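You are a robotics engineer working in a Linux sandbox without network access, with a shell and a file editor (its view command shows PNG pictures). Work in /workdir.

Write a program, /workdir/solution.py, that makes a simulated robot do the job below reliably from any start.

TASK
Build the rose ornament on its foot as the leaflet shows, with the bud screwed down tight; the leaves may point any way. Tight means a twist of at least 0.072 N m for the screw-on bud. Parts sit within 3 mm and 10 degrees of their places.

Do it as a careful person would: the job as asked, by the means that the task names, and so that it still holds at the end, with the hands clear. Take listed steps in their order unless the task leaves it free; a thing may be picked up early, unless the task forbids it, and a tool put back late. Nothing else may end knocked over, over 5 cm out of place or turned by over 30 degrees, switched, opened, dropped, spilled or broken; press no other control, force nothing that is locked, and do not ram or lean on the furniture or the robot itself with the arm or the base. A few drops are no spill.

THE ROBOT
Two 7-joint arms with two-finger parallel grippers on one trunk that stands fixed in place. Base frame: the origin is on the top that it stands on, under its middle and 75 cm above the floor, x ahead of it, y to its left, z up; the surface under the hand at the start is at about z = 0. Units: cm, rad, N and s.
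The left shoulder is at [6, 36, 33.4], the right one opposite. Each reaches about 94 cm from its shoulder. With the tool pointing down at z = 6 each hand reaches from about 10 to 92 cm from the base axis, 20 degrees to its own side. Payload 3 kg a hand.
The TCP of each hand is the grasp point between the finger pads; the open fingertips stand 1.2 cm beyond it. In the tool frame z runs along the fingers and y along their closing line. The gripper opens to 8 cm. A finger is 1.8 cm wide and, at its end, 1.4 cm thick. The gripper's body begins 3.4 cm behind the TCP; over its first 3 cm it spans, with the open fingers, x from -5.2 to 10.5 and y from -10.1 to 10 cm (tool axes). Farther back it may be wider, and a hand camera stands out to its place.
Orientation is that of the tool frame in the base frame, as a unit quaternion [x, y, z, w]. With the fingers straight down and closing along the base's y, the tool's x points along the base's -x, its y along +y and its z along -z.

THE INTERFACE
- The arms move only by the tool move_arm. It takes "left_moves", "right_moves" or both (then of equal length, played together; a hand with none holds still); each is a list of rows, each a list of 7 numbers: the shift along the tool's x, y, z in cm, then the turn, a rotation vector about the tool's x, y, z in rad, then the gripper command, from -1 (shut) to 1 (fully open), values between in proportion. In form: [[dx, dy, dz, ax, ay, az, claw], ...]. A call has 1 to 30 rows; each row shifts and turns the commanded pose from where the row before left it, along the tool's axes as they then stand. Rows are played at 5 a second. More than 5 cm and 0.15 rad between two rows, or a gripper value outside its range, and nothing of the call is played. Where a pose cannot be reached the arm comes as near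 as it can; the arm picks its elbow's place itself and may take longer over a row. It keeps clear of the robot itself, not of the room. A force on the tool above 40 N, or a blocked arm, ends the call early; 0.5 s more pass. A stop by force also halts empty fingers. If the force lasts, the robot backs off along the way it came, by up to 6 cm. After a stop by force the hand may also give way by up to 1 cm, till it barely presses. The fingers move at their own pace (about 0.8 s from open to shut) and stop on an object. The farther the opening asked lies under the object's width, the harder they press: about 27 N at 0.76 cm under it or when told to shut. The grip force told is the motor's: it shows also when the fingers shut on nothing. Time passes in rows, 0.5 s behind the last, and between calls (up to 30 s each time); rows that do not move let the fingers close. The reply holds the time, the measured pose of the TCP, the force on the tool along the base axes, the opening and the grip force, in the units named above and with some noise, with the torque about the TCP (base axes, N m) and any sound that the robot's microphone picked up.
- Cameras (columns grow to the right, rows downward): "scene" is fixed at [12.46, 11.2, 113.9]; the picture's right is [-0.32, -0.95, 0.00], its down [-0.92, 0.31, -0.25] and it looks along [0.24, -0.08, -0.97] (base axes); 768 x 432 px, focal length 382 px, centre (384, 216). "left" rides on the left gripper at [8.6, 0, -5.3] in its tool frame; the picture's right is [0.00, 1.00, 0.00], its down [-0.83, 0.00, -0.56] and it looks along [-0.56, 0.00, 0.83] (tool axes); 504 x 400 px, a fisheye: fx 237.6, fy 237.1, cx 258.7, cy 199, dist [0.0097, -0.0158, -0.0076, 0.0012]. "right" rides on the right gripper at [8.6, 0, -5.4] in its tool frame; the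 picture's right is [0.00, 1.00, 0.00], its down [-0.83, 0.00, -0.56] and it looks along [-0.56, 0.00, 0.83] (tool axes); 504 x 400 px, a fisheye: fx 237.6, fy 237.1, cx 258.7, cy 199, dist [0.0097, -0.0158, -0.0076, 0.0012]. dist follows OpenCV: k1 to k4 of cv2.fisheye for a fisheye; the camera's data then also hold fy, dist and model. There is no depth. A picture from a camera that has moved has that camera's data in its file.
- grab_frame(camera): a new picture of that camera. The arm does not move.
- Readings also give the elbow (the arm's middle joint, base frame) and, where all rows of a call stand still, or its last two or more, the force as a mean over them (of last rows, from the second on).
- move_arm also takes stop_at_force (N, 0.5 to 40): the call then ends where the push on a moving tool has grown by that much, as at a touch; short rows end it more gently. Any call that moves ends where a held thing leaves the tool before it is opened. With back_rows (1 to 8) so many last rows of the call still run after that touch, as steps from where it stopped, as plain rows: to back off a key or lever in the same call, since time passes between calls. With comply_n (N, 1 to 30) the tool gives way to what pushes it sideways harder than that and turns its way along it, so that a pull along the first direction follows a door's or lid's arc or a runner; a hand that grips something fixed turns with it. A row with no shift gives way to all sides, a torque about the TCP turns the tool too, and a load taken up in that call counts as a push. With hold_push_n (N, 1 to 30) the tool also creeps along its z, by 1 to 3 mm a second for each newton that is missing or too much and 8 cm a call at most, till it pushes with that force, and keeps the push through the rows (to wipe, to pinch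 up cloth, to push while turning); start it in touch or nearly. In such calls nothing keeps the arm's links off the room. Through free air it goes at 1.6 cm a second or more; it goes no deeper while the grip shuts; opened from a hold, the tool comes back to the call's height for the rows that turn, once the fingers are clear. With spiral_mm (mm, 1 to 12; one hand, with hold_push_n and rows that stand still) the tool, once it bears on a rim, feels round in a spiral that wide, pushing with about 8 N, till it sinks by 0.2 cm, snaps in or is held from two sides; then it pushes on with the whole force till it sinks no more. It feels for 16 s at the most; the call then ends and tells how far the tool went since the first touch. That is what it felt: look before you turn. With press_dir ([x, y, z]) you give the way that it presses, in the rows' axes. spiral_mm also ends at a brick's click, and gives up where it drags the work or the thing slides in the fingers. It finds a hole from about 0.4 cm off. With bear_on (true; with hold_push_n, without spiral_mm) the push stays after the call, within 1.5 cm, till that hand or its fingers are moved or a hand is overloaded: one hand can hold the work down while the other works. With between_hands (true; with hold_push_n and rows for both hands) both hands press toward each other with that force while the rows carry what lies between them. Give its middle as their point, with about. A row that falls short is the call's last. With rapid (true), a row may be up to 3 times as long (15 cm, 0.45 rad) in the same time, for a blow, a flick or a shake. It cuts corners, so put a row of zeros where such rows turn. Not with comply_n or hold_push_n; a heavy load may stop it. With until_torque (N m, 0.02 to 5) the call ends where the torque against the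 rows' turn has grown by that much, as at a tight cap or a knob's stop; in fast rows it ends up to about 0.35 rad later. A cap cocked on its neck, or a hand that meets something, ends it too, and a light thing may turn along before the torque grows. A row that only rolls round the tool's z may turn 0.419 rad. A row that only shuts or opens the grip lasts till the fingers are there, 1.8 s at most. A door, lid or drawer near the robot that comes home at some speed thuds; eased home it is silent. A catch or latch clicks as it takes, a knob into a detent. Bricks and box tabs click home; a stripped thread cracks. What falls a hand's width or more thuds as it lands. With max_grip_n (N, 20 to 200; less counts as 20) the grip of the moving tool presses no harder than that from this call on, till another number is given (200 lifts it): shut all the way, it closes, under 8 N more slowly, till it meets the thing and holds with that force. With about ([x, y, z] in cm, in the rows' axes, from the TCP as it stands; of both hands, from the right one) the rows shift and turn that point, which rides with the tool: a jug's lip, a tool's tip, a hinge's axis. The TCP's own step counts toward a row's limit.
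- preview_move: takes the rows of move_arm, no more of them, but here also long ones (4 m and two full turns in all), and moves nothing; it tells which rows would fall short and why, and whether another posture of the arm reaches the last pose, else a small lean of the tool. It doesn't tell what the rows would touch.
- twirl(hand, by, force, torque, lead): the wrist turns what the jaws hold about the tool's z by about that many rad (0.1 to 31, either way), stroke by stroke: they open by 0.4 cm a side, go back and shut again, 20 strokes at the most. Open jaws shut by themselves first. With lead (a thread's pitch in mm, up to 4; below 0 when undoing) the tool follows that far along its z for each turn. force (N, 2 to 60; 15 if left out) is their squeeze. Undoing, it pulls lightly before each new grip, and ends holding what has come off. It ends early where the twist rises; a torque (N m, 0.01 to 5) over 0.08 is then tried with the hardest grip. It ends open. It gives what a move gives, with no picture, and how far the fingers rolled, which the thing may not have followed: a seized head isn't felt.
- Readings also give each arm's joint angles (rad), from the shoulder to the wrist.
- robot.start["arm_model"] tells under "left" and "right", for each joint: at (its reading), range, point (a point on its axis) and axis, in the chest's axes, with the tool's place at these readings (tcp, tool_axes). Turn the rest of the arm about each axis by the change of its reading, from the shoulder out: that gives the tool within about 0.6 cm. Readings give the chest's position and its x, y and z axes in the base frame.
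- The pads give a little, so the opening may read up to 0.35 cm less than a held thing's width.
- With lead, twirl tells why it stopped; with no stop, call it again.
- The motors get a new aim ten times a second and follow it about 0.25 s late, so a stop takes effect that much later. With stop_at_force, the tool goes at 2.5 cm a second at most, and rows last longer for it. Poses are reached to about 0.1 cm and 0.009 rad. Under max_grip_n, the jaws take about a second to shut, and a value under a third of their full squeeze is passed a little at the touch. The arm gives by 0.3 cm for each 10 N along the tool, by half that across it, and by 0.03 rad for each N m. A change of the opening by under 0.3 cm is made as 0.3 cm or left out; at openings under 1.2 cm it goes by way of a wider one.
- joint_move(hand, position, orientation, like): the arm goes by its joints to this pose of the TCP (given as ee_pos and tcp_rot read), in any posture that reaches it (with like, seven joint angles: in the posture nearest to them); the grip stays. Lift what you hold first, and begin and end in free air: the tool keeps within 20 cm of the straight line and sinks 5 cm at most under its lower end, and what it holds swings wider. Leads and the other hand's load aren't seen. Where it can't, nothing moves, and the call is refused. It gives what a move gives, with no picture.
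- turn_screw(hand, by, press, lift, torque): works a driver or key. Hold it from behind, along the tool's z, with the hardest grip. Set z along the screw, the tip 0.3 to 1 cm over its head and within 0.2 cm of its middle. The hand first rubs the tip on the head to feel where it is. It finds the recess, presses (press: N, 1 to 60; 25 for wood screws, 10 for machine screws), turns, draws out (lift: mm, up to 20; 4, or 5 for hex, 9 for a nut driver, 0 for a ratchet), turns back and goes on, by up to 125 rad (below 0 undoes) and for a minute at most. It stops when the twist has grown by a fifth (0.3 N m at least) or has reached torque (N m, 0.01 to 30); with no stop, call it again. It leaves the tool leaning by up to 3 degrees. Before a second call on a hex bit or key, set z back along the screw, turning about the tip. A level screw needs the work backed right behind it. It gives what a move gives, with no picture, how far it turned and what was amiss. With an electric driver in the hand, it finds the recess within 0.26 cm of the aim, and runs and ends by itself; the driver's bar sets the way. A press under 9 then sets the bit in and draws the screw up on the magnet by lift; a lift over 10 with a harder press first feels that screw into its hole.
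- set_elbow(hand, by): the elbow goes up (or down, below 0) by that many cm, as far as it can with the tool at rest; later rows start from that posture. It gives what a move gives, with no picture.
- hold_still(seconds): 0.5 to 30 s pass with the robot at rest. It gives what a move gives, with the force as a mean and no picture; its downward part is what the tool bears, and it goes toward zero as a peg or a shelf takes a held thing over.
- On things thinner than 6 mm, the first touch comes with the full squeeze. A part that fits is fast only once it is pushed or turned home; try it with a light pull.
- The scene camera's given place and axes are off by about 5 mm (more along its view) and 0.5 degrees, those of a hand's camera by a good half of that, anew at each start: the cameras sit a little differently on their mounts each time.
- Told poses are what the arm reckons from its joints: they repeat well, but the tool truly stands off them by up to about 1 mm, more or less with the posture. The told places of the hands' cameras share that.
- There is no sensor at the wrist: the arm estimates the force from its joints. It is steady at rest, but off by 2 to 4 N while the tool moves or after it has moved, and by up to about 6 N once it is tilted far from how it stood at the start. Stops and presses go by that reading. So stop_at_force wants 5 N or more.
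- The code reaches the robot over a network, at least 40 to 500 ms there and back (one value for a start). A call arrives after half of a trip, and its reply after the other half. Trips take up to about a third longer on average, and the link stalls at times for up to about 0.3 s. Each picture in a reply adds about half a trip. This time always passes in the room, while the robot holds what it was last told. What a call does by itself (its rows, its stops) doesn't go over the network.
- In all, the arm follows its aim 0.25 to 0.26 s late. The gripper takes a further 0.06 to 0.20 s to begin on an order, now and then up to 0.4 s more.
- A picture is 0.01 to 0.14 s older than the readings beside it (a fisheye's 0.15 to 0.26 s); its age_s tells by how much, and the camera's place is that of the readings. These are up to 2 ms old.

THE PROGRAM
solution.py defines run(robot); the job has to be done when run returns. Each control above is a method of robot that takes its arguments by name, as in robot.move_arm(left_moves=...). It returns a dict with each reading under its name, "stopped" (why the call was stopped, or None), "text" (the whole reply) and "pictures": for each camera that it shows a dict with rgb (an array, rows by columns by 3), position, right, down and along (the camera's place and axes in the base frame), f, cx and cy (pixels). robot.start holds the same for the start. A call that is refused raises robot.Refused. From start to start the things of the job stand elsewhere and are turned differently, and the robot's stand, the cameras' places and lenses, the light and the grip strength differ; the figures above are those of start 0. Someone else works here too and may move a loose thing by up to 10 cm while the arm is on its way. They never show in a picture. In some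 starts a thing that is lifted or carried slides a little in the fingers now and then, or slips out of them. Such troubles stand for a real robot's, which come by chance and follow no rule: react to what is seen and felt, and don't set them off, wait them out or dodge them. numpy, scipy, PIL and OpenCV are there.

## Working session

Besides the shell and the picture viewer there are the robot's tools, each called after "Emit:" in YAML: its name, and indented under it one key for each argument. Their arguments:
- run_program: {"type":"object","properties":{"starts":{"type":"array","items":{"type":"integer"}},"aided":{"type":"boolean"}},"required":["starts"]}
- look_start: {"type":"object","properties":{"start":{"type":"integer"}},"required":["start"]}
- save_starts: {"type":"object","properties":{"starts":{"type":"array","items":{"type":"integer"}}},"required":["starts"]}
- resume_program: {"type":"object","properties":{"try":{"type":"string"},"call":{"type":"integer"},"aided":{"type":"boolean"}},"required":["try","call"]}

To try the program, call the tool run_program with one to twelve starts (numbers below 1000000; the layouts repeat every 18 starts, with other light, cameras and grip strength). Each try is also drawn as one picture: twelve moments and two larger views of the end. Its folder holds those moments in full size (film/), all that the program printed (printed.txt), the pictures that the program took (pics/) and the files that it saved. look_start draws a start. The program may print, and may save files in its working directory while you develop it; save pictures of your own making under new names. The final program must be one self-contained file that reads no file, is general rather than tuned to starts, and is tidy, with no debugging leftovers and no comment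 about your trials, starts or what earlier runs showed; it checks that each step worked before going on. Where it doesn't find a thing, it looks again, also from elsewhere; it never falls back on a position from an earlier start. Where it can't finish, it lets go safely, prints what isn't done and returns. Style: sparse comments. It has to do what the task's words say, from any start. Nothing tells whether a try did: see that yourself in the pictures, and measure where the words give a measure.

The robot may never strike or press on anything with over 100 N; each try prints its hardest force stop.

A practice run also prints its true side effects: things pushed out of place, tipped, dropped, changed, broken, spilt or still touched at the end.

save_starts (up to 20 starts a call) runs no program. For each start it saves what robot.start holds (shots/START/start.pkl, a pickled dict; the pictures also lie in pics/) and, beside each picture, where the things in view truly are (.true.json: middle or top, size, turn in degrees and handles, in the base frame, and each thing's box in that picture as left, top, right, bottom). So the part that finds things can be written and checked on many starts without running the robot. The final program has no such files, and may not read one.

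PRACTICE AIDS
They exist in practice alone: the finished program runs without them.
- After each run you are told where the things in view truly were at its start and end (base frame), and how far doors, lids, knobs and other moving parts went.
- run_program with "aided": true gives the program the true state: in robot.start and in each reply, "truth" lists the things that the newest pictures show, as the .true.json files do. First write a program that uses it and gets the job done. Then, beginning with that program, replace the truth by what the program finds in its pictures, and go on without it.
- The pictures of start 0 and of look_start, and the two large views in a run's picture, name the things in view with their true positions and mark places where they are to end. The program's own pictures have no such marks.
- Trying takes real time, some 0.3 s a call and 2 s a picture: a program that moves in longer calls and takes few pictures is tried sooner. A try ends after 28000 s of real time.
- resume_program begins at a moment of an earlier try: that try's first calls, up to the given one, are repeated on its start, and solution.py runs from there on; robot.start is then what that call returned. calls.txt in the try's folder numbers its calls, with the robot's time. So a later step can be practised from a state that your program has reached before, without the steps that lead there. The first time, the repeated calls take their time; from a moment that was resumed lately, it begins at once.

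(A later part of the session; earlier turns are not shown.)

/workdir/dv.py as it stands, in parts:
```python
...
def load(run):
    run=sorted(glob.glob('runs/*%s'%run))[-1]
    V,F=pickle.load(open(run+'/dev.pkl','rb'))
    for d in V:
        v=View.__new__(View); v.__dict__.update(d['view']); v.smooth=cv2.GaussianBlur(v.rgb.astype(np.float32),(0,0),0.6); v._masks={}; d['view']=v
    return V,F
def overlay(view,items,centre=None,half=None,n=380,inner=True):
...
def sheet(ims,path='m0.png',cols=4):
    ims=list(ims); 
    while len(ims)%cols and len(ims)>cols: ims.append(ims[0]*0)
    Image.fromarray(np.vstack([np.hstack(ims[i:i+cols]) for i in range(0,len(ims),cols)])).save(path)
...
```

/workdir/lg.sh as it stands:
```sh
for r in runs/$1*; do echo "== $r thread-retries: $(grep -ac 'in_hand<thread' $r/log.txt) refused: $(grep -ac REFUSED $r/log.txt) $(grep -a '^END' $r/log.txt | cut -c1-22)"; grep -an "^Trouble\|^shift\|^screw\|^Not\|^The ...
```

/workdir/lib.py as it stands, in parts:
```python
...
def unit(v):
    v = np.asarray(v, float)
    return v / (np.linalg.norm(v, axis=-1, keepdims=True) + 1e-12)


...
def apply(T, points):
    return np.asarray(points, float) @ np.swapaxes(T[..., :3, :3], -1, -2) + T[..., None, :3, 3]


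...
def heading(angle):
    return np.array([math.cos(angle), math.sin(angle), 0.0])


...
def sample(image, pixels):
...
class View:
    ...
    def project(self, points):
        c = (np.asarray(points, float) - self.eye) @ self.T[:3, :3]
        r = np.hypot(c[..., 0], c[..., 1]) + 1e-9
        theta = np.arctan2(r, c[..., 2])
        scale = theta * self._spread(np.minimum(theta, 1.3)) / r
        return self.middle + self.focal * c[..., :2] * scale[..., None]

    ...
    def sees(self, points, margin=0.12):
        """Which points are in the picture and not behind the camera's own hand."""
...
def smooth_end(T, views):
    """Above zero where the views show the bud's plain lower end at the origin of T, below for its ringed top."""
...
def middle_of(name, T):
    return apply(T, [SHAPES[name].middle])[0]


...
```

Emit:
run_program:
  starts: [55,59,64,69,71]
  aided: true

```text
start 55: the program ran to its end; ended at 1760 s after 806 calls; force stops 0; side effects: none; picture: runs/028_start55/film.png
truly, at the start (base frame, cm): ornament foot middle [23.7, -1.8, 8.7], turned -3.0 degrees; long stem sleeve middle [19.1, 26.2, 2.9], turned -174.0 degrees; leaf collar middle [21.0, -31.9, 1.9], turned -81.0 degrees; short stem sleeve middle [18.9, -43.3, 2.2], turned -10.0 degrees; sepal star middle [21.1, 13.6, 1.7], turned -59.0 degrees; large petal cup middle [30.9, 34.0, 3.2], turned -125.0 degrees; medium petal cup middle [35.5, -36.1, 3.1], turned 170.0 degrees; small petal cup middle [33.5, 12.5, 2.9], turned 130.0 degrees; screw-on bud middle [27.3, -16.6, 2.5], turned -75.0 degrees; glue nozzle middle [48.0, -34.5, 16.9], turned to 120.0 degrees (shut 0.0, open 120.0); glue bottle collar middle [48.0, -34.5, 15.0], turned -128.0 degrees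; narrow two-petal cone middle [57.2, -6.9, 0.7], its own corners [[54.7, -7.4, 1.5], [54.6, -7.5, 0.9], [57.1, -9.5, 1.1], [58.5, -5.5, 0.4]], 100% lying open; one-petal cone middle [54.0, -10.1, 0.6], its own corners [[52.4, -8.9, 1.3], [52.3, -11.1, 1.1], [55.7, -10.3, 0.2], [55.7, -9.9, 0.2]], 84% lying open; wide two-petal cone middle [49.6, -3.6, 1.1], its own corners [[46.6, -2.8, 2.3], [48.6, -6.3, 0.1], [49.7, -7.0, 1.5], [51.4, -2.1, 0.4]], 47% lying open; paper bud middle [52.0, -16.9, 0.4], its own corners [[50.4, -15.8, 0.5], [50.2, -17.2, 0.5], [53.5, -17.5, 0.2], [53.6, -17.1, 0.2]], 100% lying open; narrow three-petal cone middle [42.9, 1.4, 2.7], its own corners [[40.3, 4.3, 0.2], [41.7, -2.4, 0.2], [45.4, -1.4, 0.2], [46.0, 4.1, 0.1]], 67% lying open
truly, at the end (base frame, cm): ornament foot middle [23.8, -1.7, 8.7], turned -6.0 degrees; long stem sleeve middle [23.8, -1.6, 4.8], turned -161.0 degrees; leaf collar middle [23.8, -1.7, 7.8], turned -89.0 degrees; short stem sleeve middle [23.9, -1.7, 9.8], turned 152.0 degrees; sepal star middle [23.8, -2.1, 11.9], turned -7.0 degrees; large petal cup middle [23.9, -1.9, 15.0], turned -153.0 degrees; medium petal cup middle [24.0, -1.7, 16.1], turned 63.0 degrees; small petal cup middle [23.8, -1.8, 17.1], turned 135.0 degrees; screw-on bud middle [23.8, -1.7, 19.4], turned -43.0 degrees
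truly, parts that move: glue nozzle turns from 0 (shut) to 120 (open) degrees: 120 at the start, 120 to 120 on the way, 120 at the end; thirty second key slides from 0 (shut) to 2 (open) mm: -0 at the start, -0 to -0 on the way, -0 at the end; sixty second key slides from 0 (shut) to 2 (open) mm: -0 at the start, -0 to -0 on the way, -0 at the end; glue gun switch slides from 0 (shut) to 9 (open) mm: 0 at the start, 0 to 0 on the way, 0 at the end

start 59: the program ran to its end; ended at 1336 s after 563 calls; force stops 0; side effects: none; picture: runs/028_start59/film.png
truly, at the start (base frame, cm): ornament foot middle [25.4, -0.6, 8.7], turned 10.0 degrees; long stem sleeve middle [18.1, 38.9, 2.9], turned -67.0 degrees; leaf collar middle [18.0, -22.2, 1.9], turned 8.0 degrees; short stem sleeve middle [21.4, -33.1, 2.2], turned 31.0 degrees; sepal star middle [35.5, 22.8, 1.7], turned 108.0 degrees; large petal cup middle [32.9, 37.7, 3.2], turned -71.0 degrees; medium petal cup middle [34.9, -33.2, 3.1], turned -147.0 degrees; small petal cup middle [35.1, 11.9, 2.4], turned 101.0 degrees; screw-on bud middle [32.3, -10.4, 1.6], turned 126.0 degrees; glue nozzle middle [48.0, -34.5, 16.9], turned to 120.0 degrees (shut 0.0, open 120.0); glue bottle collar middle [48.0, -34.5, 15.0], turned -128.0 degrees; leaflet middle [66.8, 18.0, 13.3], turned -90.0 degrees; glue bottle middle [48.0, -34.5, 7.8], turned -128.0 degrees; wide three-petal cone middle [43.2, 9.7, 1.8], its own corners [[39.7, 13.0, 1.6], [40.5, 5.7, 0.9], [42.3, 5.7, 3.0], [45.8, 10.3, 0.3]], 49% lying open; flattened three-petal cone middle [50.9, 18.6, 1.2], its own corners [[50.1, 20.8, 0.1], [47.4, 15.8, 0.0], [56.0, 14.2, 0.5], [50.5, 20.8, 0.3]], 62% lying open; narrow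 three-petal cone middle [42.9, 1.4, 2.7], its own corners [[40.3, 4.3, 0.2], [41.7, -2.4, 0.2], [45.4, -1.4, 0.2], [46.0, 4.1, 0.1]], 67% lying open
truly, at the end (base frame, cm): ornament foot middle [25.3, -0.8, 8.7], turned 9.0 degrees; long stem sleeve middle [25.3, -0.8, 4.8], turned -134.0 degrees; leaf collar middle [25.3, -0.7, 7.8], turned 48.0 degrees; large petal cup middle [25.5, -0.6, 15.0], turned -63.0 degrees; medium petal cup middle [25.4, -0.7, 16.1], turned 81.0 degrees; small petal cup middle [25.2, -0.7, 17.1], turned 8.0 degrees; screw-on bud middle [25.3, -0.8, 19.4], turned 113.0 degrees
truly, parts that move: glue nozzle turns from 0 (shut) to 120 (open) degrees: 120 at the start, 120 to 120 on the way, 120 at the end; thirty second key slides from 0 (shut) to 2 (open) mm: -0 at the start, -0 to -0 on the way, -0 at the end; sixty second key slides from 0 (shut) to 2 (open) mm: -0 at the start, -0 to -0 on the way, -0 at the end

start 64: the program ran to its end; ended at 1227 s after 597 calls; force stops 0; side effects: none; picture: runs/028_start64/film.png
truly, at the start (base frame, cm): ornament foot middle [25.5, -4.0, 8.7], turned 10.0 degrees; long stem sleeve middle [37.0, 37.3, 2.9], turned -107.0 degrees; leaf collar middle [19.9, -14.6, 1.9], turned 7.0 degrees; short stem sleeve middle [32.9, -14.1, 2.2], turned 95.0 degrees; sepal star middle [19.0, 22.8, 1.7], turned 160.0 degrees; large petal cup middle [25.2, 37.3, 3.2], turned -84.0 degrees; medium petal cup middle [34.0, -31.9, 3.1], turned -142.0 degrees; small petal cup middle [31.3, 12.3, 2.4], turned 72.0 degrees; screw-on bud middle [23.9, -42.4, 2.5], turned 13.0 degrees; leaflet middle [66.6, 18.0, 13.3], turned -90.0 degrees; bird house ornament middle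 [50.9, -60.7, 13.8], turned -144.0 degrees; glue nozzle middle [48.0, -34.5, 16.9], turned to 120.0 degrees (shut 0.0, open 120.0); glue bottle collar middle [48.0, -34.5, 15.0], turned -128.0 degrees; narrow two-petal cone middle [57.2, -6.8, 0.7], its own corners [[54.7, -7.4, 1.5], [54.6, -7.5, 0.9], [57.1, -9.5, 1.1], [58.5, -5.5, 0.4]], 100% lying open; thirty second key middle [20.7, -55.9, 9.9], slid to -0.0 (shut 0.0, open 0.2); oval sign middle [50.0, -59.5, 9.1], turned -144.0 degrees
truly, at the end (base frame, cm): ornament foot middle [25.6, -4.1, 8.7], turned 8.0 degrees; long stem sleeve middle [25.7, -4.1, 4.8], turned 43.0 degrees; leaf collar middle [25.6, -4.1, 7.8], turned 6.0 degrees; large petal cup middle [25.8, -4.2, 15.0], turned -137.0 degrees; medium petal cup middle [25.8, -4.1, 16.1], turned 79.0 degrees; small petal cup middle [25.6, -4.1, 17.1], turned 79.0 degrees; screw-on bud middle [25.6, -4.1, 19.4], turned 1.0 degrees
truly, parts that move: glue nozzle turns from 0 (shut) to 120 (open) degrees: 120 at the start, 120 to 120 on the way, 120 at the end; thirty second key slides from 0 (shut) to 2 (open) mm: -0 at the start, -0 to -0 on the way, -0 at the end; sixty second key slides from 0 (shut) to 2 (open) mm: -0 at the start, -0 to -0 on the way, -0 at the end

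start 69: the program ran to its end; ended at 2080 s after 1131 calls; force stops 0; side effects: rose bud is still touched; picture: runs/028_start69/film.png
truly, at the start (base frame, cm): ornament foot middle [28.4, -4.8, 8.7], turned -104.0 degrees; long stem sleeve middle [37.1, 24.0, 2.9], turned 139.0 degrees; leaf collar middle [19.6, -22.8, 1.9], turned -86.0 degrees; short stem sleeve middle [23.8, -40.6, 2.2], turned 17.0 degrees; sepal star middle [21.4, 23.3, 1.7], turned 173.0 degrees; large petal cup middle [25.1, 38.0, 3.2], turned -133.0 degrees; medium petal cup middle [30.5, -29.9, 3.1], turned -16.0 degrees; small petal cup middle [34.9, 16.0, 2.9], turned 62.0 degrees; screw-on bud middle [37.7, -37.9, 1.8], turned 67.0 degrees; glue nozzle middle [48.0, -34.5, 16.9], turned to 120.0 degrees (shut 0.0, open 120.0); glue bottle collar middle [48.0, -34.5, 15.0], turned -128.0 degrees; bird house ornament middle [50.9, -60.7, 13.8], turned -144.0 degrees; oval sign middle [50.0, -59.5, 9.1], turned -144.0 degrees; glue bottle middle [48.0, -34.5, 7.8], turned -128.0 degrees; orange middle [64.7, -52.6, 10.6], turned -41.0 degrees; orange middle [67.4, -59.1, 16.4], turned -90.0 degrees
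truly, at the end (base frame, cm): ornament foot middle [27.9, -4.8, 8.7], turned -104.0 degrees; long stem sleeve middle [27.9, -4.8, 4.8], turned 58.0 degrees; leaf collar middle [27.9, -4.8, 7.8], turned 92.0 degrees; short stem sleeve middle [27.8, -4.8, 9.8], turned -95.0 degrees; sepal star middle [28.1, -5.1, 11.9], turned 40.0 degrees; large petal cup middle [28.0, -5.0, 14.9], turned -175.0 degrees; medium petal cup middle [27.8, -4.8, 16.1], turned -104.0 degrees; small petal cup middle [27.8, -4.8, 17.1], turned 40.0 degrees; screw-on bud middle [30.1, -2.0, 28.0], turned -21.0 degrees; narrow three-petal cone middle [42.9, 1.4, 2.7], its own corners [[40.3, 4.3, 0.2], [41.7, -2.4, 0.2], [45.4, -1.4, 0.2], [46.0, 4.1, 0.1]], 67% lying open; wide three-petal cone middle [43.2, 9.7, 1.8], its own corners [[39.7, 13.0, 1.6], [40.5, 5.7, 0.9], [42.3, 5.7, 3.0], [45.8, 10.3, 0.3]], 49% lying open; wide two-petal cone middle [49.6, -3.6, 1.1], its own corners [[46.6, -2.8, 2.3], [48.6, -6.3, 0.1], [49.7, -7.0, 1.5], [51.4, -2.1, 0.4]], 47% lying open; one-petal cone middle [54.1, -10.0, 0.6], its own corners [[52.4, -8.9, 1.3], [52.3, -11.1, 1.1], [55.7, -10.3, 0.2], [55.7, -9.9, 0.2]], 84% lying open; paper bud middle [52.0, -16.9, 0.4], its own corners [[50.4, -15.8, 0.5], [50.2, -17.2, 0.5], [53.5, -17.5, 0.2], [53.6, -17.1, 0.2]], 100% lying open; glue nozzle middle [48.0, -34.5, 16.9], turned to 120.0 degrees (shut 0.0, open 120.0); narrow two-petal cone middle [57.2, -6.8, 0.7], its own corners [[54.7, -7.4, 1.5], [54.6, -7.5, 0.9], [57.1, -9.5, 1.1], [58.5, -5.5, 0.4]], 100% lying open
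truly, parts that move: glue nozzle turns from 0 (shut) to 120 (open) degrees: 120 at the start, 120 to 120 on the way, 120 at the end; thirty second key slides from 0 (shut) to 2 (open) mm: -0 at the start, -0 to -0 on the way, -0 at the end; sixty second key slides from 0 (shut) to 2 (open) mm: -0 at the start, -0 to -0 on the way, -0 at the end

start 71: the program ran to its end; ended at 1294 s after 578 calls; force stops 0; side effects: none; picture: runs/028_start71/film.png
truly, at the start (base frame, cm): ornament foot middle [30.0, -2.6, 8.7], turned -144.0 degrees; long stem sleeve middle [18.7, 39.2, 2.9], turned 140.0 degrees; leaf collar middle [22.2, -22.3, 1.9], turned -95.0 degrees; short stem sleeve middle [32.4, -11.5, 1.1], turned 4.0 degrees; sepal star middle [18.1, 15.1, 1.7], turned -26.0 degrees; large petal cup middle [38.8, 37.5, 2.7], turned -88.0 degrees; medium petal cup middle [34.1, -36.5, 3.1], turned -65.0 degrees; small petal cup middle [30.2, 16.8, 2.9], turned 174.0 degrees; screw-on bud middle [23.9, -37.3, 2.5], turned 179.0 degrees; bird house ornament middle [50.9, -60.7, 13.8], turned -144.0 degrees; oval sign middle [50.0, -59.5, 9.1], turned -144.0 degrees; glue nozzle middle [48.0, -34.5, 16.9], turned to 120.0 degrees (shut 0.0, open 120.0); glue bottle collar middle [48.0, -34.5, 15.0], turned -128.0 degrees; rose bouquet middle [42.7, -81.1, 14.5], turned -90.0 degrees; thirty second key middle [20.7, -55.9, 9.9], slid to -0.0 (shut 0.0, open 0.2); sixty second key middle [20.7, -58.9, 9.9], slid to -0.0 (shut 0.0, open 0.2)
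truly, at the end (base frame, cm): ornament foot middle [30.0, -2.3, 8.7], turned -152.0 degrees; long stem sleeve middle [30.0, -2.3, 4.8], turned -172.0 degrees; leaf collar middle [30.1, -2.2, 7.8], turned -129.0 degrees; short stem sleeve middle [30.1, -2.3, 9.8], turned -157.0 degrees; sepal star middle [29.7, -2.3, 11.9], turned -80.0 degrees; large petal cup middle [29.9, -2.4, 15.0], turned 136.0 degrees; medium petal cup middle [30.0, -2.2, 16.1], turned -152.0 degrees; small petal cup middle [30.1, -2.3, 17.1], turned -153.0 degrees; screw-on bud middle [30.0, -2.3, 19.4], turned -167.0 degrees
truly, parts that move: glue nozzle turns from 0 (shut) to 120 (open) degrees: 120 at the start, 120 to 120 on the way, 120 at the end; thirty second key slides from 0 (shut) to 2 (open) mm: -0 at the start, -0 to -0 on the way, -0 at the end; sixty second key slides from 0 (shut) to 2 (open) mm: -0 at the start, -0 to -0 on the way, -0 at the end
```

```bash
cd /workdir && ./lg.sh 028; grep -an -A8 "^plan_drag" runs/028*/log.txt | grep -a "call\|->" | cut -c10-210 | head -50
```

```text
== runs/028_start55 thread-retries: 0 refused: 18 END t=1760 cpu 196 {'f
11:shift ['bud']  t=0 call 59 cpu 12
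62:shift ['short sleeve']  t=0 call 161 cpu 33
65:Trouble: there is no way to get at the short sleeve
81:shift ['short sleeve']  t=0 call 222 cpu 47
93:Trouble: the short sleeve is not where it was seen
109:Trouble: the short sleeve is not where it was seen
132:Trouble: the short sleeve is not where it was seen
139:  call 404 joint_move swing<reach<glance<measure_foot [ 43.78 -13.44  52.62] w8.0  ['heard: thud']
158:shift ['short sleeve']  t=0 call 516 cpu 96
173:shift ['short sleeve']  t=0 call 536 cpu 115
188:shift ['short sleeve']  t=0 call 559 cpu 135
298:screw []  t=0 call 779 cpu 195
310:The rose is built and its bud is tight.
== runs/028_start59 thread-retries: 0 refused: 11 END t=1336 cpu 98 {'fo
12:shift ['bud']  t=0 call 59 cpu 14
19:Trouble: the fingers can't get round the bud
32:shift ['bud']  t=0 call 131 cpu 37
162:Trouble: the bud is not where it was seen
182:shift ['bud']  t=0 call 468 cpu 75
213:screw []  t=0 call 536 cpu 97
225:The rose is built and its bud is tight.
== runs/028_start64 thread-retries: 0 refused: 12 END t=1227 cpu 114 {'f
140:shift ['bud']  t=0 call 300 cpu 43
152:Trouble: the bud is not where it was seen
172:shift ['bud']  t=0 call 377 cpu 61
188:Trouble: the bud is not where it was seen
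208:shift ['bud']  t=0 call 460 cpu 82
223:Trouble: the right arm was stopped: stopped (right hand): the arm was blocked (forearm on something outside); the commanded pose is now 
242:shift ['bud']  t=0 call 518 cpu 101
271:screw []  t=0 call 564 cpu 113
286:The rose is built and its bud is tight.
== runs/028_start69 thread-retries: 60 refused: 19 END t=0 cpu 215 {'foot
44:shift ['short sleeve']  t=0 call 127 cpu 25
59:shift ['short sleeve']  t=0 call 149 cpu 40
70:Trouble: the fingertip does not get on the short sleeve
87:Trouble: the short sleeve is not where it was seen
182:shift ['bud']  t=0 call 458 cpu 88
196:shift ['bud']  t=0 call 477 cpu 95
210:Trouble: the right arm was stopped: stopped (right hand): the arm was blocked (forearm on something outside); the commanded pose is now 
230:shift ['bud']  t=0 call 551 cpu 111
238:Trouble: the bud does not sit in the hand as it should
263:Trouble: the bud does not sit in the hand as it should
282:shift ['bud']  t=0 call 692 cpu 147
396:Trouble: the bud does not go on the stem
432:Trouble: the bud does not sit in the hand as it should
464:shift ['bud']  t=0 call 1070 cpu 191
497:Trouble: the bud does not sit in the hand as it should
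512:    if len(DEV['states']) > MAXT + 1: raise RuntimeError('too many troubles')
514:RuntimeError: too many troubles
== runs/028_start71 thread-retries: 2 refused: 13 END t=1294 cpu 68 {'fo
54:Trouble: the short sleeve can't be put on as it is held
67:Trouble: the short sleeve is not where it was seen
188:screw []  t=0 call 498 cpu 60
196:Trouble: the left hand did not get there: None
210:screw []  t=0 call 553 cpu 67
220:The rose is built and its bud is tight.
start55/log.txt:64:plan_drag ['short sleeve']  t=0 call 161 cpu 34
start55/log.txt-66-recover []  t=0 call 161 cpu 37
start55/log.txt-67-survey []  t=0 call 161 cpu 37
start55/log.txt:83:plan_drag ['short sleeve']  t=0 call 222 cpu 48
start55/log.txt-84-  -> right by [4.5  7.79 0.  ] lift [ 8.36  3.32 10.1 ] q [ 0.23 -0.2   0.    2.78 -0.48  1.58 -1.86]
start55/log.txt-85-  call 223 joint_move swing<reach<travel<drag [ 26.09 -41.11  20.9 ] F[-1.3, 1.5, 0.4] M[0.26, -0.02, 0.32] w8.0  []
start55/log.txt-86-  call 224 move_arm play<jaws<drag<shift [ 26.1  -41.1   20.88] F[-1.3, 1.4, 0.2] M[0.25, -0.01, 0.33] w8.0  []
start55/log.txt-87-  call 225 move_arm play<line<feel<drag [ 17.63 -44.41  10.75] F[1.4, 2.9, 0.5] M[0.17, 0.02, 0.34] w8.0  []
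start55/log.txt-88-  call 226 move_arm play<line<feel<drag [ 17.81 -44.46   8.66] F[0.3, 2.0, -0.9] M[0.05, 0.0, 0.53] w8.0 stopped in row 14 (right hand): the force on the tool changed by as much as w
start55/log.txt-89-  call 227 move_arm play<line<feel<drag [ 17.81 -44.44   8.61] F[-0.2, 1.7, 0.4] M[0.13, 0.01, 0.36] w8.0 stopped in row 3 (right hand): the force on the tool changed by as much as w
start55/log.txt-90-  call 228 move_arm play<line<drag<shift [ 22.18 -36.71   8.58] F[-1.3, -2.1, 7.6] M[0.11, -0.3, 0.27] w7.9  []
start55/log.txt-91-add ['short sleeve']  t=448 call 229 cpu 52
start55/log.txt:160:plan_drag ['short sleeve']  t=0 call 516 cpu 98
start55/log.txt-161-  -> right by [-2.25 -3.9   0.  ] lift [ 0.    0.   21.44] q [ 0.89  0.34 -0.    1.87 -0.47  0.65  1.05]
start55/log.txt-162-  call 520 joint_move swing<reach<travel<drag [ 52.22 -17.51  61.06] F[-1.0, 1.5, -3.2] M[-0.32, -0.49, 0.08] w8.0  []
start55/log.txt-163-  call 521 joint_move swing<reach<travel<drag [44.58  8.12 31.98] F[-0.7, 0.7, -2.8] M[-0.22, -0.24, 0.15] w8.0  []
start55/log.txt-164-  call 522 joint_move swing<reach<travel<drag [51.19 15.63 27.34] F[-0.6, 1.2, -2.8] M[-0.29, -0.35, 0.06] w8.0  []
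start55/log.txt-165-  call 523 move_arm play<jaws<drag<shift [51.18 15.62 27.41] F[-0.1, 0.8, -2.8] M[-0.26, -0.19, -0.05] w8.0  []
start55/log.txt-166-  call 524 move_arm play<line<feel<drag [51.18 15.63 12.47] F[-0.6, 1.7, -1.5] M[-0.41, -0.19, 0.11] w8.0  []
start55/log.txt-167-  call 525 move_arm play<line<feel<drag [51.13 15.62  6.04] F[-2.7, 3.3, -2.8] M[-0.53, -0.54, 0.1] w8.0  []
start55/log.txt-168-  call 526 move_arm play<line<feel<drag [51.21 15.64  3.68] F[-3.1, 1.4, 0.2] M[-0.29, -0.36, -0.14] w8.0 stopped in row 15 (right hand): the force on the tool changed by as much as
start55/log.txt:175:plan_drag ['short sleeve']  t=0 call 536 cpu 117
start55/log.txt-176-  -> right by [-2.25  3.9   0.  ] lift [ 0.  0. 11.] q [ 0.88  0.33 -0.04  2.26 -0.12  0.11  0.17]
start55/log.txt-177-  call 537 joint_move swing<reach<travel<drag [38.85  6.76 20.07] F[-1.9, 0.2, -2.8] M[-0.37, -0.51, 0.49] w8.0  []
start55/log.txt-178-  call 538 joint_move swing<reach<travel<drag [39.79 10.28 13.33] F[-0.8, -0.2, -2.4] M[-0.26, -0.28, 0.27] w8.0  []
start55/log.txt-179-  call 539 joint_move swing<reach<travel<drag [46.65 10.57 16.92] F[-1.9, 1.4, -2.3] M[-0.37, -0.18, -0.07] w8.0  []
start55/log.txt-180-  call 540 move_arm play<jaws<drag<shift [46.66 10.56 16.91] F[-1.5, 1.2, -2.3] M[-0.38, -0.16, -0.04] w8.0  []
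start55/log.txt-181-  call 541 move_arm play<line<feel<drag [46.68 10.54  6.07] F[0.7, 1.3, -1.5] M[-0.33, 0.0, 0.16] w8.0  []
start55/log.txt-182-  call 542 move_arm play<line<feel<drag [46.67 10.52  3.73] F[-0.3, 1.1, -0.6] M[-0.35, -0.18, 0.03] w8.0 stopped in row 14 (right hand): the force on the tool changed by as much as
start55/log.txt-183-  call 543 move_arm play<line<feel<drag [46.62 10.52  3.64] F[-2.4, 0.6, -1.4] M[-0.23, -0.26, -0.09] w8.0 stopped in row 4 (right hand): the force on the tool changed by as much as
start55/log.txt:190:plan_drag ['short sleeve']  t=0 call 559 cpu 138
start55/log.txt-191-  -> left by [-0.78 -4.43  0.  ] lift [ 0.  0. 11.] q [ 0.54  0.07 -0.    2.38 -0.41  0.89  0.74]
start55/log.txt-192-  call 560 joint_move swing<reach<travel<drag [35.54  9.61 19.98] F[-0.6, -0.1, -0.5] M[-0.05, -0.27, -0.08] w7.96  []
start55/log.txt-193-  call 561 joint_move swing<reach<travel<drag [48.08 15.66 18.48] F[-0.8, -0.5, 0.3] M[-0.03, -0.12, -0.06] w7.96  []
start55/log.txt-194-  call 562 move_arm play<jaws<drag<shift [48.07 15.66 18.47] F[-0.7, -0.4, 0.1] M[-0.03, -0.09, -0.07] w7.96  []
start55/log.txt-195-  call 563 move_arm play<line<feel<drag [48.06 15.81  7.51] F[-0.8, 0.0, -0.1] M[0.0, -0.1, -0.1] w7.96  []
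start55/log.txt-196-  call 564 move_arm play<line<feel<drag [48.12 15.65  5.46] F[0.5, 0.1, 0.0] M[0.02, 0.07, -0.16] w7.96 stopped in row 14 (left hand): the force on the tool changed by as much as wa
start55/log.txt-197-  call 565 move_arm play<line<feel<drag [48.08 15.68  5.48] F[0.0, 0.5, 0.1] M[-0.17, -0.01, -0.2] w7.96 stopped in row 3 (left hand): the force on the tool changed by as much as wa
start55/log.txt-198-  call 566 move_arm play<line<drag<shift [47.4  11.3   5.42] F[1.4, 1.0, 1.8] M[-0.11, 0.09, 0.14] w7.93  []
start64/log.txt:142:plan_drag ['bud']  t=0 call 300 cpu 43
start64/log.txt-143-  -> left by [4.5  7.79 0.  ] lift [8.11 3.91 8.68] q [1.1  0.78 0.   1.43 0.95 1.04 1.16]
start64/log.txt-144-  call 301 joint_move swing<reach<travel<drag [ 29.4  -34.46  16.16] F[-0.9, 1.8, 1.1] M[-0.13, -0.21, 0.27] w1.45  []
start64/log.txt-145-  call 302 move_arm play<jaws<drag<shift [ 29.38 -34.47  16.15] F[-0.9, 1.8, 1.1] M[-0.14, -0.21, 0.3] w7.99  []
start64/log.txt-146-  call 303 move_arm play<line<feel<drag [ 21.33 -38.3    7.74] F[-1.2, 2.4, 1.3] M[-0.01, -0.37, 0.3] w7.99  []
start64/log.txt-147-  call 304 move_arm play<line<feel<drag [ 21.34 -38.34   5.41] F[-0.8, 1.4, 2.2] M[0.02, -0.25, 0.29] w7.99 stopped in row 15 (left hand): the force on the tool changed by as much a
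start64/log.txt-148-  call 305 move_arm play<line<feel<drag [ 21.33 -38.32   5.44] F[-1.2, 0.9, 2.8] M[-0.09, -0.32, 0.19] w7.99 stopped in row 3 (left hand): the force on the tool changed by as much a
start64/log.txt-149-  call 306 move_arm play<line<drag<shift [ 25.77 -30.46   5.27] F[-1.1, 2.0, 0.7] M[-0.1, -0.34, 0.2] w7.99  []
start64/log.txt-150-add ['bud']  t=525 call 307 cpu 54
start64/log.txt:174:plan_drag ['bud']  t=0 call 377 cpu 61
start64/log.txt-175-  -> right by [4.5  7.79 0.  ] lift [ 0.    0.   20.84] q [ 0.25 -0.6   0.01  2.78 -0.5   1.93  1.11]
```

```bash
cd /workdir && grep -a REFUSED runs/028_start59/log.txt runs/028_start71/log.txt | cut -c26-330 | head -12; sed -n '56,200p' runs/028_start55/log.txt | grep -av "foot v\|REFUSED\|call 5[2-6]\|call 22" | cut -c1-150
```

```text
  REFUSED joint_move swing<reach<travel<use it found no way there; nothing moved right [ 0.   -0.9   0.    1.8   0.    1.5   0.03] [ 31.8  -36.    80.52]
  REFUSED joint_move swing<reach<travel<use it found no way there; nothing moved left [ 0.   -0.9   0.    1.8   0.    1.5  -0.51] [31.79 36.01 80.52]
  REFUSED joint_move swing<reach<travel<use it found no way there; nothing moved left [ 0.   -0.9   0.    1.8   0.    1.5  -0.51] [31.79 36.01 80.52]
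  REFUSED joint_move swing<reach<travel<use it found no way there; nothing moved right [ 0.   -0.9   0.    1.8   0.    1.5   0.46] [ 31.8  -35.99  80.52]
  REFUSED joint_move swing<reach<travel<use it found no way there; nothing moved left [ 0.   -0.9   0.    1.8   0.    1.5  -0.62] [31.8  36.01 80.52]
  REFUSED joint_move swing<reach<glance<measure_foot it found no way there; nothing moved right [ 0.   -0.9   0.    1.8   0.    1.5  -1.65] [ 31.8  -35.99  80.52]
  REFUSED joint_move swing<reach<travel<use it found no way there; nothing moved left [ 0.   -0.9   0.    1.8   0.    1.5   0.69] [31.8  36.01 80.52]
  REFUSED joint_move swing<reach<travel<use it found no way there; nothing moved right [ 0.   -0.9   0.    1.8   0.    1.5   1.43] [ 31.8  -35.99  80.52]
  REFUSED joint_move swing<reach<travel<use it found no way there; nothing moved left [ 0.   -0.9   0.    1.8   0.    1.5  -0.39] [31.79 36.01 80.52]
  REFUSED joint_move swing<reach<glance<measure_foot it found no way there; nothing moved right [ 0.   -0.9   0.    1.8   0.    1.5  -0.66] [ 31.8  -36.    80.52]
  REFUSED joint_move swing<reach<travel<use it found no way there; nothing moved left [ 0.  -0.9  0.   1.8  0.   1.5  1.3] [31.8  36.   80.52]
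  REFUSED joint_move swing<reach<travel<use it found no way there; nothing moved left [ 0.   -0.9   0.    1.8   0.    1.5  -0.51] [31.81 36.   80.49]
add ['short sleeve']  t=0 call 155 cpu 32
   fit#35 best_rest<inspect short sleeve v[28, 29] 0.81 moved 0.30/12.8 err [-0.13 -0.11 -0.07] tilt 0/0
   fit#36 best_rest<inspect short sleeve v[28, 29] 0.62 moved 0.25/10.2 err [-0.23 -0.26 -0.16] tilt 90/0
   fit#37 best_rest<inspect short sleeve v[28, 29] 0.40 moved 0.96/19.9 err [-0.01  0.02 -0.16] tilt 90/0
   fit#38 best_rest<inspect short sleeve v[28, 29] 0.43 moved 0.17/10.2 err [-0.28 -0.06 -0.13] tilt 86/0
   fit#39 best_rest<inspect short sleeve v[28, 29] 0.59 moved 0.44/14.4 err [-0.28 -0.24 -0.16] tilt 90/0
shift ['short sleeve']  t=0 call 161 cpu 33
plan_shift ['short sleeve']  t=0 call 161 cpu 33
plan_drag ['short sleeve']  t=0 call 161 cpu 34
Trouble: there is no way to get at the short sleeve
recover []  t=0 call 161 cpu 37
survey []  t=0 call 161 cpu 37
add ['short sleeve']  t=0 call 214 cpu 46
   fit#44 best_rest<inspect short sleeve v[41, 42] 0.81 moved 0.28/10.3 err [-0.11 -0.06 -0.07] tilt 0/0
   fit#45 best_rest<inspect short sleeve v[41, 42] 0.55 moved 0.45/19.2 err [-0.06  0.02 -0.02] tilt 72/0
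   fit#46 best_rest<inspect short sleeve v[41, 42] 0.59 moved 0.79/15.0 err [-0.01  0.12  0.34] tilt 80/0
   fit#47 best_rest<inspect short sleeve v[41, 42] 0.42 moved 0.38/10.1 err [ 0.03 -0.15 -0.08] tilt 77/0
   fit#48 best_rest<inspect short sleeve v[41, 42] 0.44 moved 0.60/25.5 err [-0.52 -0.48 -1.06] tilt 90/0
  -> right by [4.5  7.79 0.  ] lift [ 8.36  3.32 10.1 ] q [ 0.23 -0.2   0.    2.78 -0.48  1.58 -1.86]
   fit#49 best_rest<inspect short sleeve v[43, 44] 0.00 moved 0.90/0.0 err [-8.37  1.36 -6.37] tilt 0/76
Trouble: the short sleeve is not where it was seen
recover []  t=0 call 235 cpu 53
survey []  t=0 call 235 cpu 53
add ['short sleeve']  t=0 call 280 cpu 61
   fit#55 best_rest<inspect short sleeve v[54, 55] 0.27 moved 0.45/15.1 err [  2.86  96.55 -73.86] tilt 90/20
   fit#56 best_rest<inspect short sleeve v[54, 55] 0.25 moved 0.53/9.2 err [  2.61  96.26 -73.86] tilt 90/20
   fit#57 best_rest<inspect short sleeve v[54, 55] 0.29 moved 0.39/3.1 err [  2.66  96.27 -73.86] tilt 90/20
   fit#58 best_rest<inspect short sleeve v[54, 55] 0.31 moved 1.10/22.3 err [  2.66  96.76 -73.5 ] tilt 110/20
   fit#59 best_rest<inspect short sleeve v[54, 55] 0.20 moved 0.73/0.6 err [  2.73  96.11 -73.77] tilt 0/20
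Trouble: the short sleeve is not where it was seen
recover []  t=0 call 291 cpu 61
survey []  t=0 call 291 cpu 61
add ['short sleeve']  t=0 call 322 cpu 66
survey []  t=0 call 322 cpu 66
   fit#70 best_rest<inspect short sleeve v[73, 74] 0.19 moved 0.37/4.8 err [ -7.51  95.56 -73.67] tilt 0/19
   fit#71 best_rest<inspect short sleeve v[73, 74] 0.22 moved 0.19/0.9 err [ -7.96  95.98 -73.76] tilt 90/19
   fit#72 best_rest<inspect short sleeve v[73, 74] 0.22 moved 0.77/22.3 err [ -7.99  96.31 -73.76] tilt 90/19
   fit#73 best_rest<inspect short sleeve v[73, 74] 0.25 moved 0.16/6.7 err [ -7.73  95.76 -73.76] tilt 90/19
   fit#74 best_rest<inspect short sleeve v[73, 74] 0.22 moved 0.16/2.4 err [ -7.62  96.12 -73.76] tilt 90/19
Trouble: the short sleeve is not where it was seen
recover []  t=0 call 378 cpu 74
survey []  t=0 call 378 cpu 74
  call 404 joint_move swing<reach<glance<measure_foot [ 43.78 -13.44  52.62] F[-0.2, 1.9, -2.7] M[-0.22, -0.05, -0.07] w8.0  ['heard: thud']
add ['short sleeve']  t=0 call 414 cpu 79
survey []  t=0 call 414 cpu 79
survey []  t=0 call 455 cpu 85
   fit#89 best_rest<inspect short sleeve v[101, 102] 0.78 moved 0.08/2.0 err [-0.08 -0.05 -0.07] tilt 0/0
shift ['short sleeve']  t=0 call 516 cpu 96
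plan_shift ['short sleeve']  t=0 call 516 cpu 96
plan_drag ['short sleeve']  t=0 call 516 cpu 98
  -> right by [-2.25 -3.9   0.  ] lift [ 0.    0.   21.44] q [ 0.89  0.34 -0.    1.87 -0.47  0.65  1.05]
   fit#90 best_rest<inspect short sleeve v[103, 104] 0.74 moved 0.38/1.2 err [ 0.06 -0.05 -0.07] tilt 0/0
  -> right by [-2.25  3.9   0.  ] lift [ 0.  0. 11.] q [ 0.88  0.33 -0.04  2.26 -0.12  0.11  0.17]
   fit#91 best_rest<inspect short sleeve v[105, 106] 0.84 moved 0.24/3.4 err [-0.04 -0.03 -0.07] tilt 0/0
  -> left by [-0.78 -4.43  0.  ] lift [ 0.  0. 11.] q [ 0.54  0.07 -0.    2.38 -0.41  0.89  0.74]
```

```bash
cd /workdir && sed -n '150,250p' runs/028_start64/log.txt | grep -av "foot v\|REFUSED\|^recover\|^survey\|^plan_\|jaws<drag" | sed 's/ F\[.*\] w/ w/' | cut -c1-190
```

```text
add ['bud']  t=525 call 307 cpu 54
   fit#104 best_rest<inspect bud v[57, 58] 0.00 moved 0.19/2.2 err [4.41 7.29 0.12] tilt 90/89
Trouble: the bud is not where it was seen
add ['bud']  t=0 call 365 cpu 60
   fit#116 best_rest<inspect bud v[70, 71] 0.87 moved 0.22/5.8 err [ 0.06 -0.2  -0.12] tilt 90/89
   fit#117 inspect<add bud v[70, 71] 0.87 moved 0.05/4.6 err [ 0.07 -0.2  -0.12] tilt 91/89
   fit#118 inspect<add bud v[70, 71] 0.89 moved 0.12/0.3 err [-0.02  0.04 -0.06] tilt 90/89
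shift ['bud']  t=0 call 377 cpu 61
  -> right by [4.5  7.79 0.  ] lift [ 0.    0.   20.84] q [ 0.25 -0.6   0.01  2.78 -0.5   1.93  1.11]
  call 384 joint_move swing<reach<travel<drag [ 35.39 -37.72  50.55] w7.99  []
  call 385 joint_move swing<reach<travel<drag [ 22.88 -42.85  32.17] w7.99  []
  call 387 move_arm play<line<feel<drag [ 22.88 -42.79  17.26] w7.99  []
  call 388 move_arm play<line<feel<drag [ 22.93 -42.75  11.25] w7.99  []
  call 389 move_arm play<line<feel<drag [ 22.89 -42.75   9.33] w7.95 stopped in row 13 (right hand): the force on the tool changed by as much as was asked; the commanded pose now  []
  call 390 move_arm play<line<feel<drag [ 22.85 -42.75   9.33] w7.95 stopped in row 3 (right hand): the force on the tool changed by as much as was asked; the commanded pose now l []
  call 391 move_arm play<line<drag<shift [ 27.35 -35.02   9.09] w7.99  []
add ['bud']  t=669 call 392 cpu 75
   fit#119 best_rest<inspect bud v[72, 73] 0.00 moved 0.72/0.7 err [ 4.02  6.9  -0.88] tilt 90/89
Trouble: the bud is not where it was seen
add ['bud']  t=0 call 452 cpu 81
   fit#131 best_rest<inspect bud v[83, 84] 0.89 moved 0.39/13.9 err [ 0.12 -0.19 -0.07] tilt 95/89
   fit#132 inspect<add bud v[83, 84] 0.89 moved 0.10/7.4 err [ 0.11 -0.19 -0.09] tilt 94/89
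   fit#133 inspect<add bud v[83, 84] 0.91 moved 0.30/26.6 err [-0.01  0.05 -0.05] tilt 89/89
shift ['bud']  t=0 call 460 cpu 82
  -> right by [1.56 8.86 0.  ] lift [ 0.    0.   20.76] q [ 0.27 -0.57  0.    2.76 -0.49  1.93 -2.02]
  call 467 joint_move swing<reach<travel<drag [ 35.64 -37.27  50.65] w7.99  []
  call 468 joint_move swing<reach<travel<drag [ 23.3  -42.17  32.2 ] w7.99  []
  call 470 move_arm play<line<feel<drag [ 23.43 -42.06  17.37] w7.99  []
  call 471 move_arm play<line<feel<drag [ 23.42 -42.07  11.38] w7.99  []
  call 472 move_arm play<line<feel<drag [ 23.37 -42.12   9.36] w7.99 stopped in row 12 (right hand): the force on the tool changed by as much as was asked; the commanded pose now  []
  call 473 move_arm play<line<feel<drag [ 23.42 -42.09   9.35] w7.95 stopped in row 3 (right hand): the force on the tool changed by as much as was asked; the commanded pose now l []
  call 474 move_arm play<line<drag<shift [ 24.93 -33.29   9.14] w7.99  []
add ['bud']  t=811 call 475 cpu 94
  call 477 joint_move swing<reach<glance<inspect [ 30.16 -25.75   6.98] w7.99 stopped (right hand): the arm was blocked (forearm on something outside); the commanded pose is now the measur [
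Trouble: the right arm was stopped: stopped (right hand): the arm was blocked (forearm on something outside); the commanded pose is now the measured one
add ['bud']  t=0 call 510 cpu 100
   fit#145 best_rest<inspect bud v[92, 93] 0.87 moved 0.22/0.2 err [ 0.06 -0.15  0.11] tilt 90/89
   fit#146 inspect<add bud v[92, 93] 0.87 moved 0.55/11.3 err [ 0.1  -0.19  0.15] tilt 98/89
   fit#147 inspect<add bud v[92, 93] 0.87 moved 0.38/14.8 err [ 0.03 -0.01  0.16] tilt 83/89
shift ['bud']  t=0 call 518 cpu 101
  -> left by [4.5  7.79 0.  ] lift [6.33 6.4  8.  ] q [ 1.14  0.66  0.03  1.73  0.01  0.31 -0.07]
  call 523 joint_move swing<reach<travel<drag [53.64 15.93 69.19] w7.99  []
  call 524 joint_move swing<reach<travel<drag [ 55.34 -13.32  45.86] w7.99  []
  call 525 joint_move swing<reach<travel<drag [ 34.9  -32.93  15.81] w7.99  []
  call 527 move_arm play<line<feel<drag [ 28.82 -39.46   7.78] w7.99  []
```

```bash
cd /workdir && sed -n '44,100p;176,300p' runs/028_start69/log.txt | grep -av "foot v\|REFUSED\|^recover\|^survey\|^plan_\|jaws<drag\|travel<drag" | sed 's/ M\[.*\] w/ w/' | awk '/fit#/ && /inspect/ { for(i=1;i<=NF;i++) if ($i=="moved" && $(i-1)<0.7) next } {print}' | cut -c1-150 | head -90
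```

```text
shift ['short sleeve']  t=0 call 127 cpu 25
  -> left by [2.25 3.9  0.  ] lift [ 7.19  5.42 10.1 ] q [ 1.15  0.67  0.03  1.68  0.02  0.36 -0.08]
  call 132 move_arm play<line<feel<drag [ 28.23 -39.28   6.71] F[0.1, -1.3, 1.3] w8.0  []
  call 133 move_arm play<line<feel<drag [ 28.39 -39.41   4.59] F[0.8, -1.0, -0.1] w8.0 stopped in row 14 (left hand): the force on the tool changed by
  call 134 move_arm play<line<feel<drag [ 28.36 -39.34   4.5 ] F[0.4, 0.1, 1.1] w8.0 stopped in row 3 (left hand): the force on the tool changed by as
  call 135 move_arm play<line<drag<shift [ 30.63 -35.45   4.46] F[-1.0, -2.5, 3.0] w8.0  []
add ['short sleeve']  t=275 call 136 cpu 39
   fit#29 best_rest<inspect short sleeve v[25, 26] 0.79 moved 1.08/4.0 err [-0.08 -0.44 -0.97] tilt 0/0
shift ['short sleeve']  t=0 call 149 cpu 40
  -> left by [ 4.23 -1.54  0.  ] lift [ 6.05  6.67 11.  ] q [ 1.09  0.79  0.02  1.37  0.52  0.91 -1.56]
  call 156 move_arm play<line<feel<drag [ 29.22 -40.67   6.02] F[0.7, 0.6, 0.7] w8.0  []
  call 157 move_arm play<line<feel<drag [ 29.18 -40.85   4.91] F[0.8, -0.1, 1.0] w8.0 stopped in row 10 (left hand): the force on the tool changed by 
  call 158 move_arm play<line<feel<drag [ 29.18 -40.85   4.91] F[0.3, -0.2, 1.5] w8.0 stopped in row 4 (left hand): the force on the tool changed by a
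Trouble: the fingertip does not get on the short sleeve
add ['short sleeve']  t=0 call 208 cpu 64
Trouble: the short sleeve is not where it was seen
add ['short sleeve']  t=0 call 262 cpu 74
   fit#47 best_rest<inspect short sleeve v[50, 51] 0.91 moved 0.21/5.0 err [-0.09 -0.14 -0.07] tilt 0/0
take short sleeve: left kind (1.9, 25) lift [ 0.   0.  10.1] q [1.19 0.83 0.   1.29 0.51 1.05 1.39]
   fit#48 take<add short sleeve v[52] 0.82 moved 0.23/0.0 err [ 0.07  0.02 -0.07] tilt 0/0
   fit#104 on_stem<add small cup v[79] 0.66 moved 0.02/0.9 err [-0.06 -0.04 -0.  ] tilt 1/0 dyaw 0
add ['bud']  t=0 call 444 cpu 87
   fit#105 best_rest<inspect bud v[80, 81] 0.88 moved 0.22/1.7 err [ 0.01 -0.08  0.1 ] tilt 101/100
   fit#106 inspect<add bud v[80, 81] 0.88 moved 0.00/0.2 err [ 0.01 -0.08  0.1 ] tilt 101/100
   fit#107 inspect<add bud v[80, 81] 0.84 moved 0.10/0.6 err [-0.21 -0.1   0.18] tilt 79/100
shift ['bud']  t=0 call 458 cpu 88
  -> left by [0.78 4.43 0.  ] lift [0.  0.  8.5] q [ 1.19  0.77 -0.02  1.45 -0.52  0.71  1.27]
  call 462 move_arm play<line<feel<drag [ 39.22 -33.5    7.29] F[-0.2, -0.4, 0.3] w8.0  []
  call 463 move_arm play<line<feel<drag [ 39.21 -33.63   4.8 ] F[0.3, 0.4, 5.6] w8.0  []
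  call 464 move_arm play<line<drag<shift [ 39.99 -29.14   4.33] F[0.1, -0.4, -0.2] w8.0  []
add ['bud']  t=914 call 465 cpu 94
   fit#108 best_rest<inspect bud v[82, 83] 0.88 moved 2.50/6.9 err [ 0.12 -0.07 -0.05] tilt 98/97
   fit#109 inspect<add bud v[82, 83] 0.87 moved 0.01/2.8 err [ 0.12 -0.07 -0.05] tilt 98/97
   fit#110 inspect<add bud v[82, 83] 0.85 moved 0.11/1.6 err [-0.11 -0.09 -0.03] tilt 84/97
shift ['bud']  t=0 call 477 cpu 95
  -> left by [ 2.25 -3.9   0.  ] lift [ 0.    0.   20.98] q [ 1.21  0.62 -0.01  1.36 -0.48  1.08  1.5 ]
  call 480 move_arm play<line<feel<drag [ 38.63 -31.35  13.01] F[-0.1, -1.2, 0.2] w8.0  []
  call 481 move_arm play<line<feel<drag [ 38.64 -31.35   7.11] F[0.3, -0.9, -0.4] w8.0  []
  call 482 move_arm play<line<feel<drag [ 38.6  -31.43   4.82] F[1.6, -0.4, 1.2] w8.0 stopped in row 15 (left hand): the force on the tool changed by 
  call 483 move_arm play<line<feel<drag [ 38.65 -31.38   4.84] F[0.7, -1.1, -0.1] w8.0 stopped in row 4 (left hand): the force on the tool changed by 
  call 484 move_arm play<line<drag<shift [ 40.86 -35.25   4.66] F[1.1, -0.2, -0.9] w8.0  []
add ['bud']  t=966 call 485 cpu 104
  call 494 joint_move swing<reach<glance<inspect [ 44.47 -28.24  10.98] F[-3.0, 0.3, -2.9] w1.42 stopped (right hand): the arm was blocked (forearm on
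Trouble: the right arm was stopped: stopped (right hand): the arm was blocked (forearm on something outside); the commanded pose is now the measured o
add ['bud']  t=0 call 536 cpu 110
   fit#122 best_rest<inspect bud v[92, 93] 0.82 moved 0.27/0.8 err [-0.05 -0.07  0.11] tilt 90/89
   fit#123 inspect<add bud v[92, 93] 0.82 moved 0.00/0.0 err [-0.05 -0.07  0.11] tilt 90/89
   fit#124 inspect<add bud v[92, 93] 0.80 moved 0.09/0.1 err [-0.29 -0.09  0.11] tilt 90/89
shift ['bud']  t=0 call 551 cpu 111
  -> left (3.2, 90) rest [47.14 30.28  1.61] axis [-1.   -0.09  0.  ]
take bud: left kind (3.2, 90) lift [0.   0.   9.39] q [ 1.15  1.07 -0.    0.87  0.    1.2   1.24]
   fit#125 take<shift bud v[94] 0.66 moved 0.09/0.1 err [-0.25 -0.    0.11] tilt 90/89
  call 559 move_arm play<jaws<take<shift [ 38.55 -36.15   1.52] F[0.5, -1.2, -0.9] w3.01  []
   fit#126 in_hand<take bud v[95] 0.54 moved 0.04/0.1 err [-0.17 -0.09  0.13] tilt 90/89
   fit#127 in_hand<take bud v[95] 0.47 moved 0.61/8.9 err [-0.31 -0.08  0.01] tilt 81/89
Trouble: the bud does not sit in the hand as it should
add ['bud']  t=0 call 611 cpu 137
   fit#139 best_rest<inspect bud v[106, 107] 0.87 moved 0.45/0.3 err [-0.07 -0.05  0.11] tilt 90/89
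   fit#140 inspect<add bud v[106, 107] 0.88 moved 0.00/0.0 err [-0.06 -0.05  0.11] tilt 90/89
   fit#141 inspect<add bud v[106, 107] 0.86 moved 0.09/0.1 err [-0.3  -0.08  0.11] tilt 90/89
take bud: left kind (4.5, 70) lift [ 0.    0.   21.55] q [ 1.26  0.83 -0.    1.03 -0.36  1.23  1.47]
   fit#142 take<add bud v[108] 0.63 moved 0.09/0.8 err [-0.33  0.05  0.11] tilt 90/89
  call 633 move_arm play<jaws<take<add [ 37.12 -36.14   1.77] F[-0.7, -2.6, -0.2] w2.96  []
   fit#143 in_hand<take bud v[109] 0.46 moved 0.01/0.0 err [-0.32 -0.03  0.13] tilt 90/89
   fit#144 in_hand<take bud v[109] 0.39 moved 0.49/4.3 err [-0.22  0.08 -0.09] tilt 86/89
Trouble: the bud does not sit in the hand as it should
add ['bud']  t=0 call 677 cpu 145
   fit#156 best_rest<inspect bud v[117, 118] 0.87 moved 0.39/0.7 err [-0.07 -0.07  0.11] tilt 90/89
   fit#157 inspect<add bud v[117, 118] 0.87 moved 0.00/0.1 err [-0.07 -0.07  0.11] tilt 90/89
   fit#158 inspect<add bud v[117, 118] 0.85 moved 0.11/0.1 err [-0.32 -0.1   0.11] tilt 90/89
shift ['bud']  t=0 call 692 cpu 147
  -> left (3.2, 90) rest [47.13 30.33  1.61] axis [-0.99 -0.1   0.  ]
take bud: left kind (3.2, 90) lift [0.   0.   9.39] q [ 1.15  1.06 -0.    0.89  0.    1.19  1.25]
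   fit#159 take<shift bud v[119] 0.69 moved 0.11/0.5 err [-0.27  0.02  0.11] tilt 90/89
  call 700 move_arm play<jaws<take<shift [ 38.61 -35.96   1.62] F[0.3, -2.2, 0.5] w2.99  []
   fit#160 in_hand<take bud v[120] 0.61 moved 0.02/0.2 err [-0.18  0.02  0.12] tilt 90/89
   fit#161 in_hand<take bud v[120] 0.53 moved 0.47/7.1 err [-0.28  0.07  0.06] tilt 83/89
   fit#162 in_hand<shift bud v[121] 0.60 moved 0.03/0.1 err [-0.29  0.02  0.1 ] tilt 90/89
   fit#163 in_hand<shift bud v[121] 0.41 moved 0.60/8.4 err [-0.38  0.02 -0.04] tilt 82/89
add ['bud']  t=1416 call 715 cpu 166
   fit#164 best_rest<inspect bud v[122, 123] 0.79 moved 0.11/2.3 err [-0.26  0.    0.12] tilt 92/89
   fit#165 inspect<add bud v[122, 123] 0.79 moved 0.00/0.6 err [-0.26  0.    0.12] tilt 92/89
   fit#166 inspect<add bud v[122, 123] 0.83 moved 0.12/1.6 err [-0.   -0.01  0.11] tilt 89/89
take bud: right kind (4.5, 70) lift [0.   0.   9.27] q [ 1.14  0.74 -0.02  1.52 -0.48  0.73  1.36]
   fit#167 take<add bud v[124] 0.62 moved 0.05/0.7 err [-0.21 -0.04  0.12] tilt 92/89
  call 736 move_arm play<jaws<take<add [42.67 29.82  1.72] F[-0.6, 1.4, 2.3] w2.98  []
   fit#168 in_hand<take bud v[125] 0.53 moved 0.01/0.1 err [-0.18 -0.06  0.11] tilt 92/89
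   fit#169 in_hand<take bud v[125] 0.64 moved 0.62/6.9 err [-0.29 -0.07 -0.13] tilt 86/89
```

```bash
cd /workdir && python3 - <<'E'
from dv import *
V,F=load('028_start69'); ims=[]
for a,b in ((140,141),(165,166)):
    vs=[V[i]['view'] for i in F[a][3]]
    for v in vs:
        ims.append(overlay(v,[],middle_of('bud',F[a][2]),4.2,n=300))
        for k in (a,b):
            T=F[k][2]; rings = np.array([r * heading(x) for r in (0.6, 0.75, 0.9) for x in np.arange(0, 6.2, 0.2)]); p=apply(T,rings)
            f=unit(T[:3, 3] - v.eye) @ T[:3, 2]
            if f>0: print(k,'%.2f'%f,np.percentile(np.log(sample(v.smooth[..., 0], v.project(p)) + 5), [15, 50,85]),v.sees(p).all(),smooth_end(T,[v]))
sheet(ims)
E
```

```text
140 0.43 [4.03 4.33 4.49] True -0.19410207748413066
166 0.38 [4.3  4.59 4.69] True -0.1234571266174318
166 0.12 [4.65 4.77 4.96] True 0.0
```

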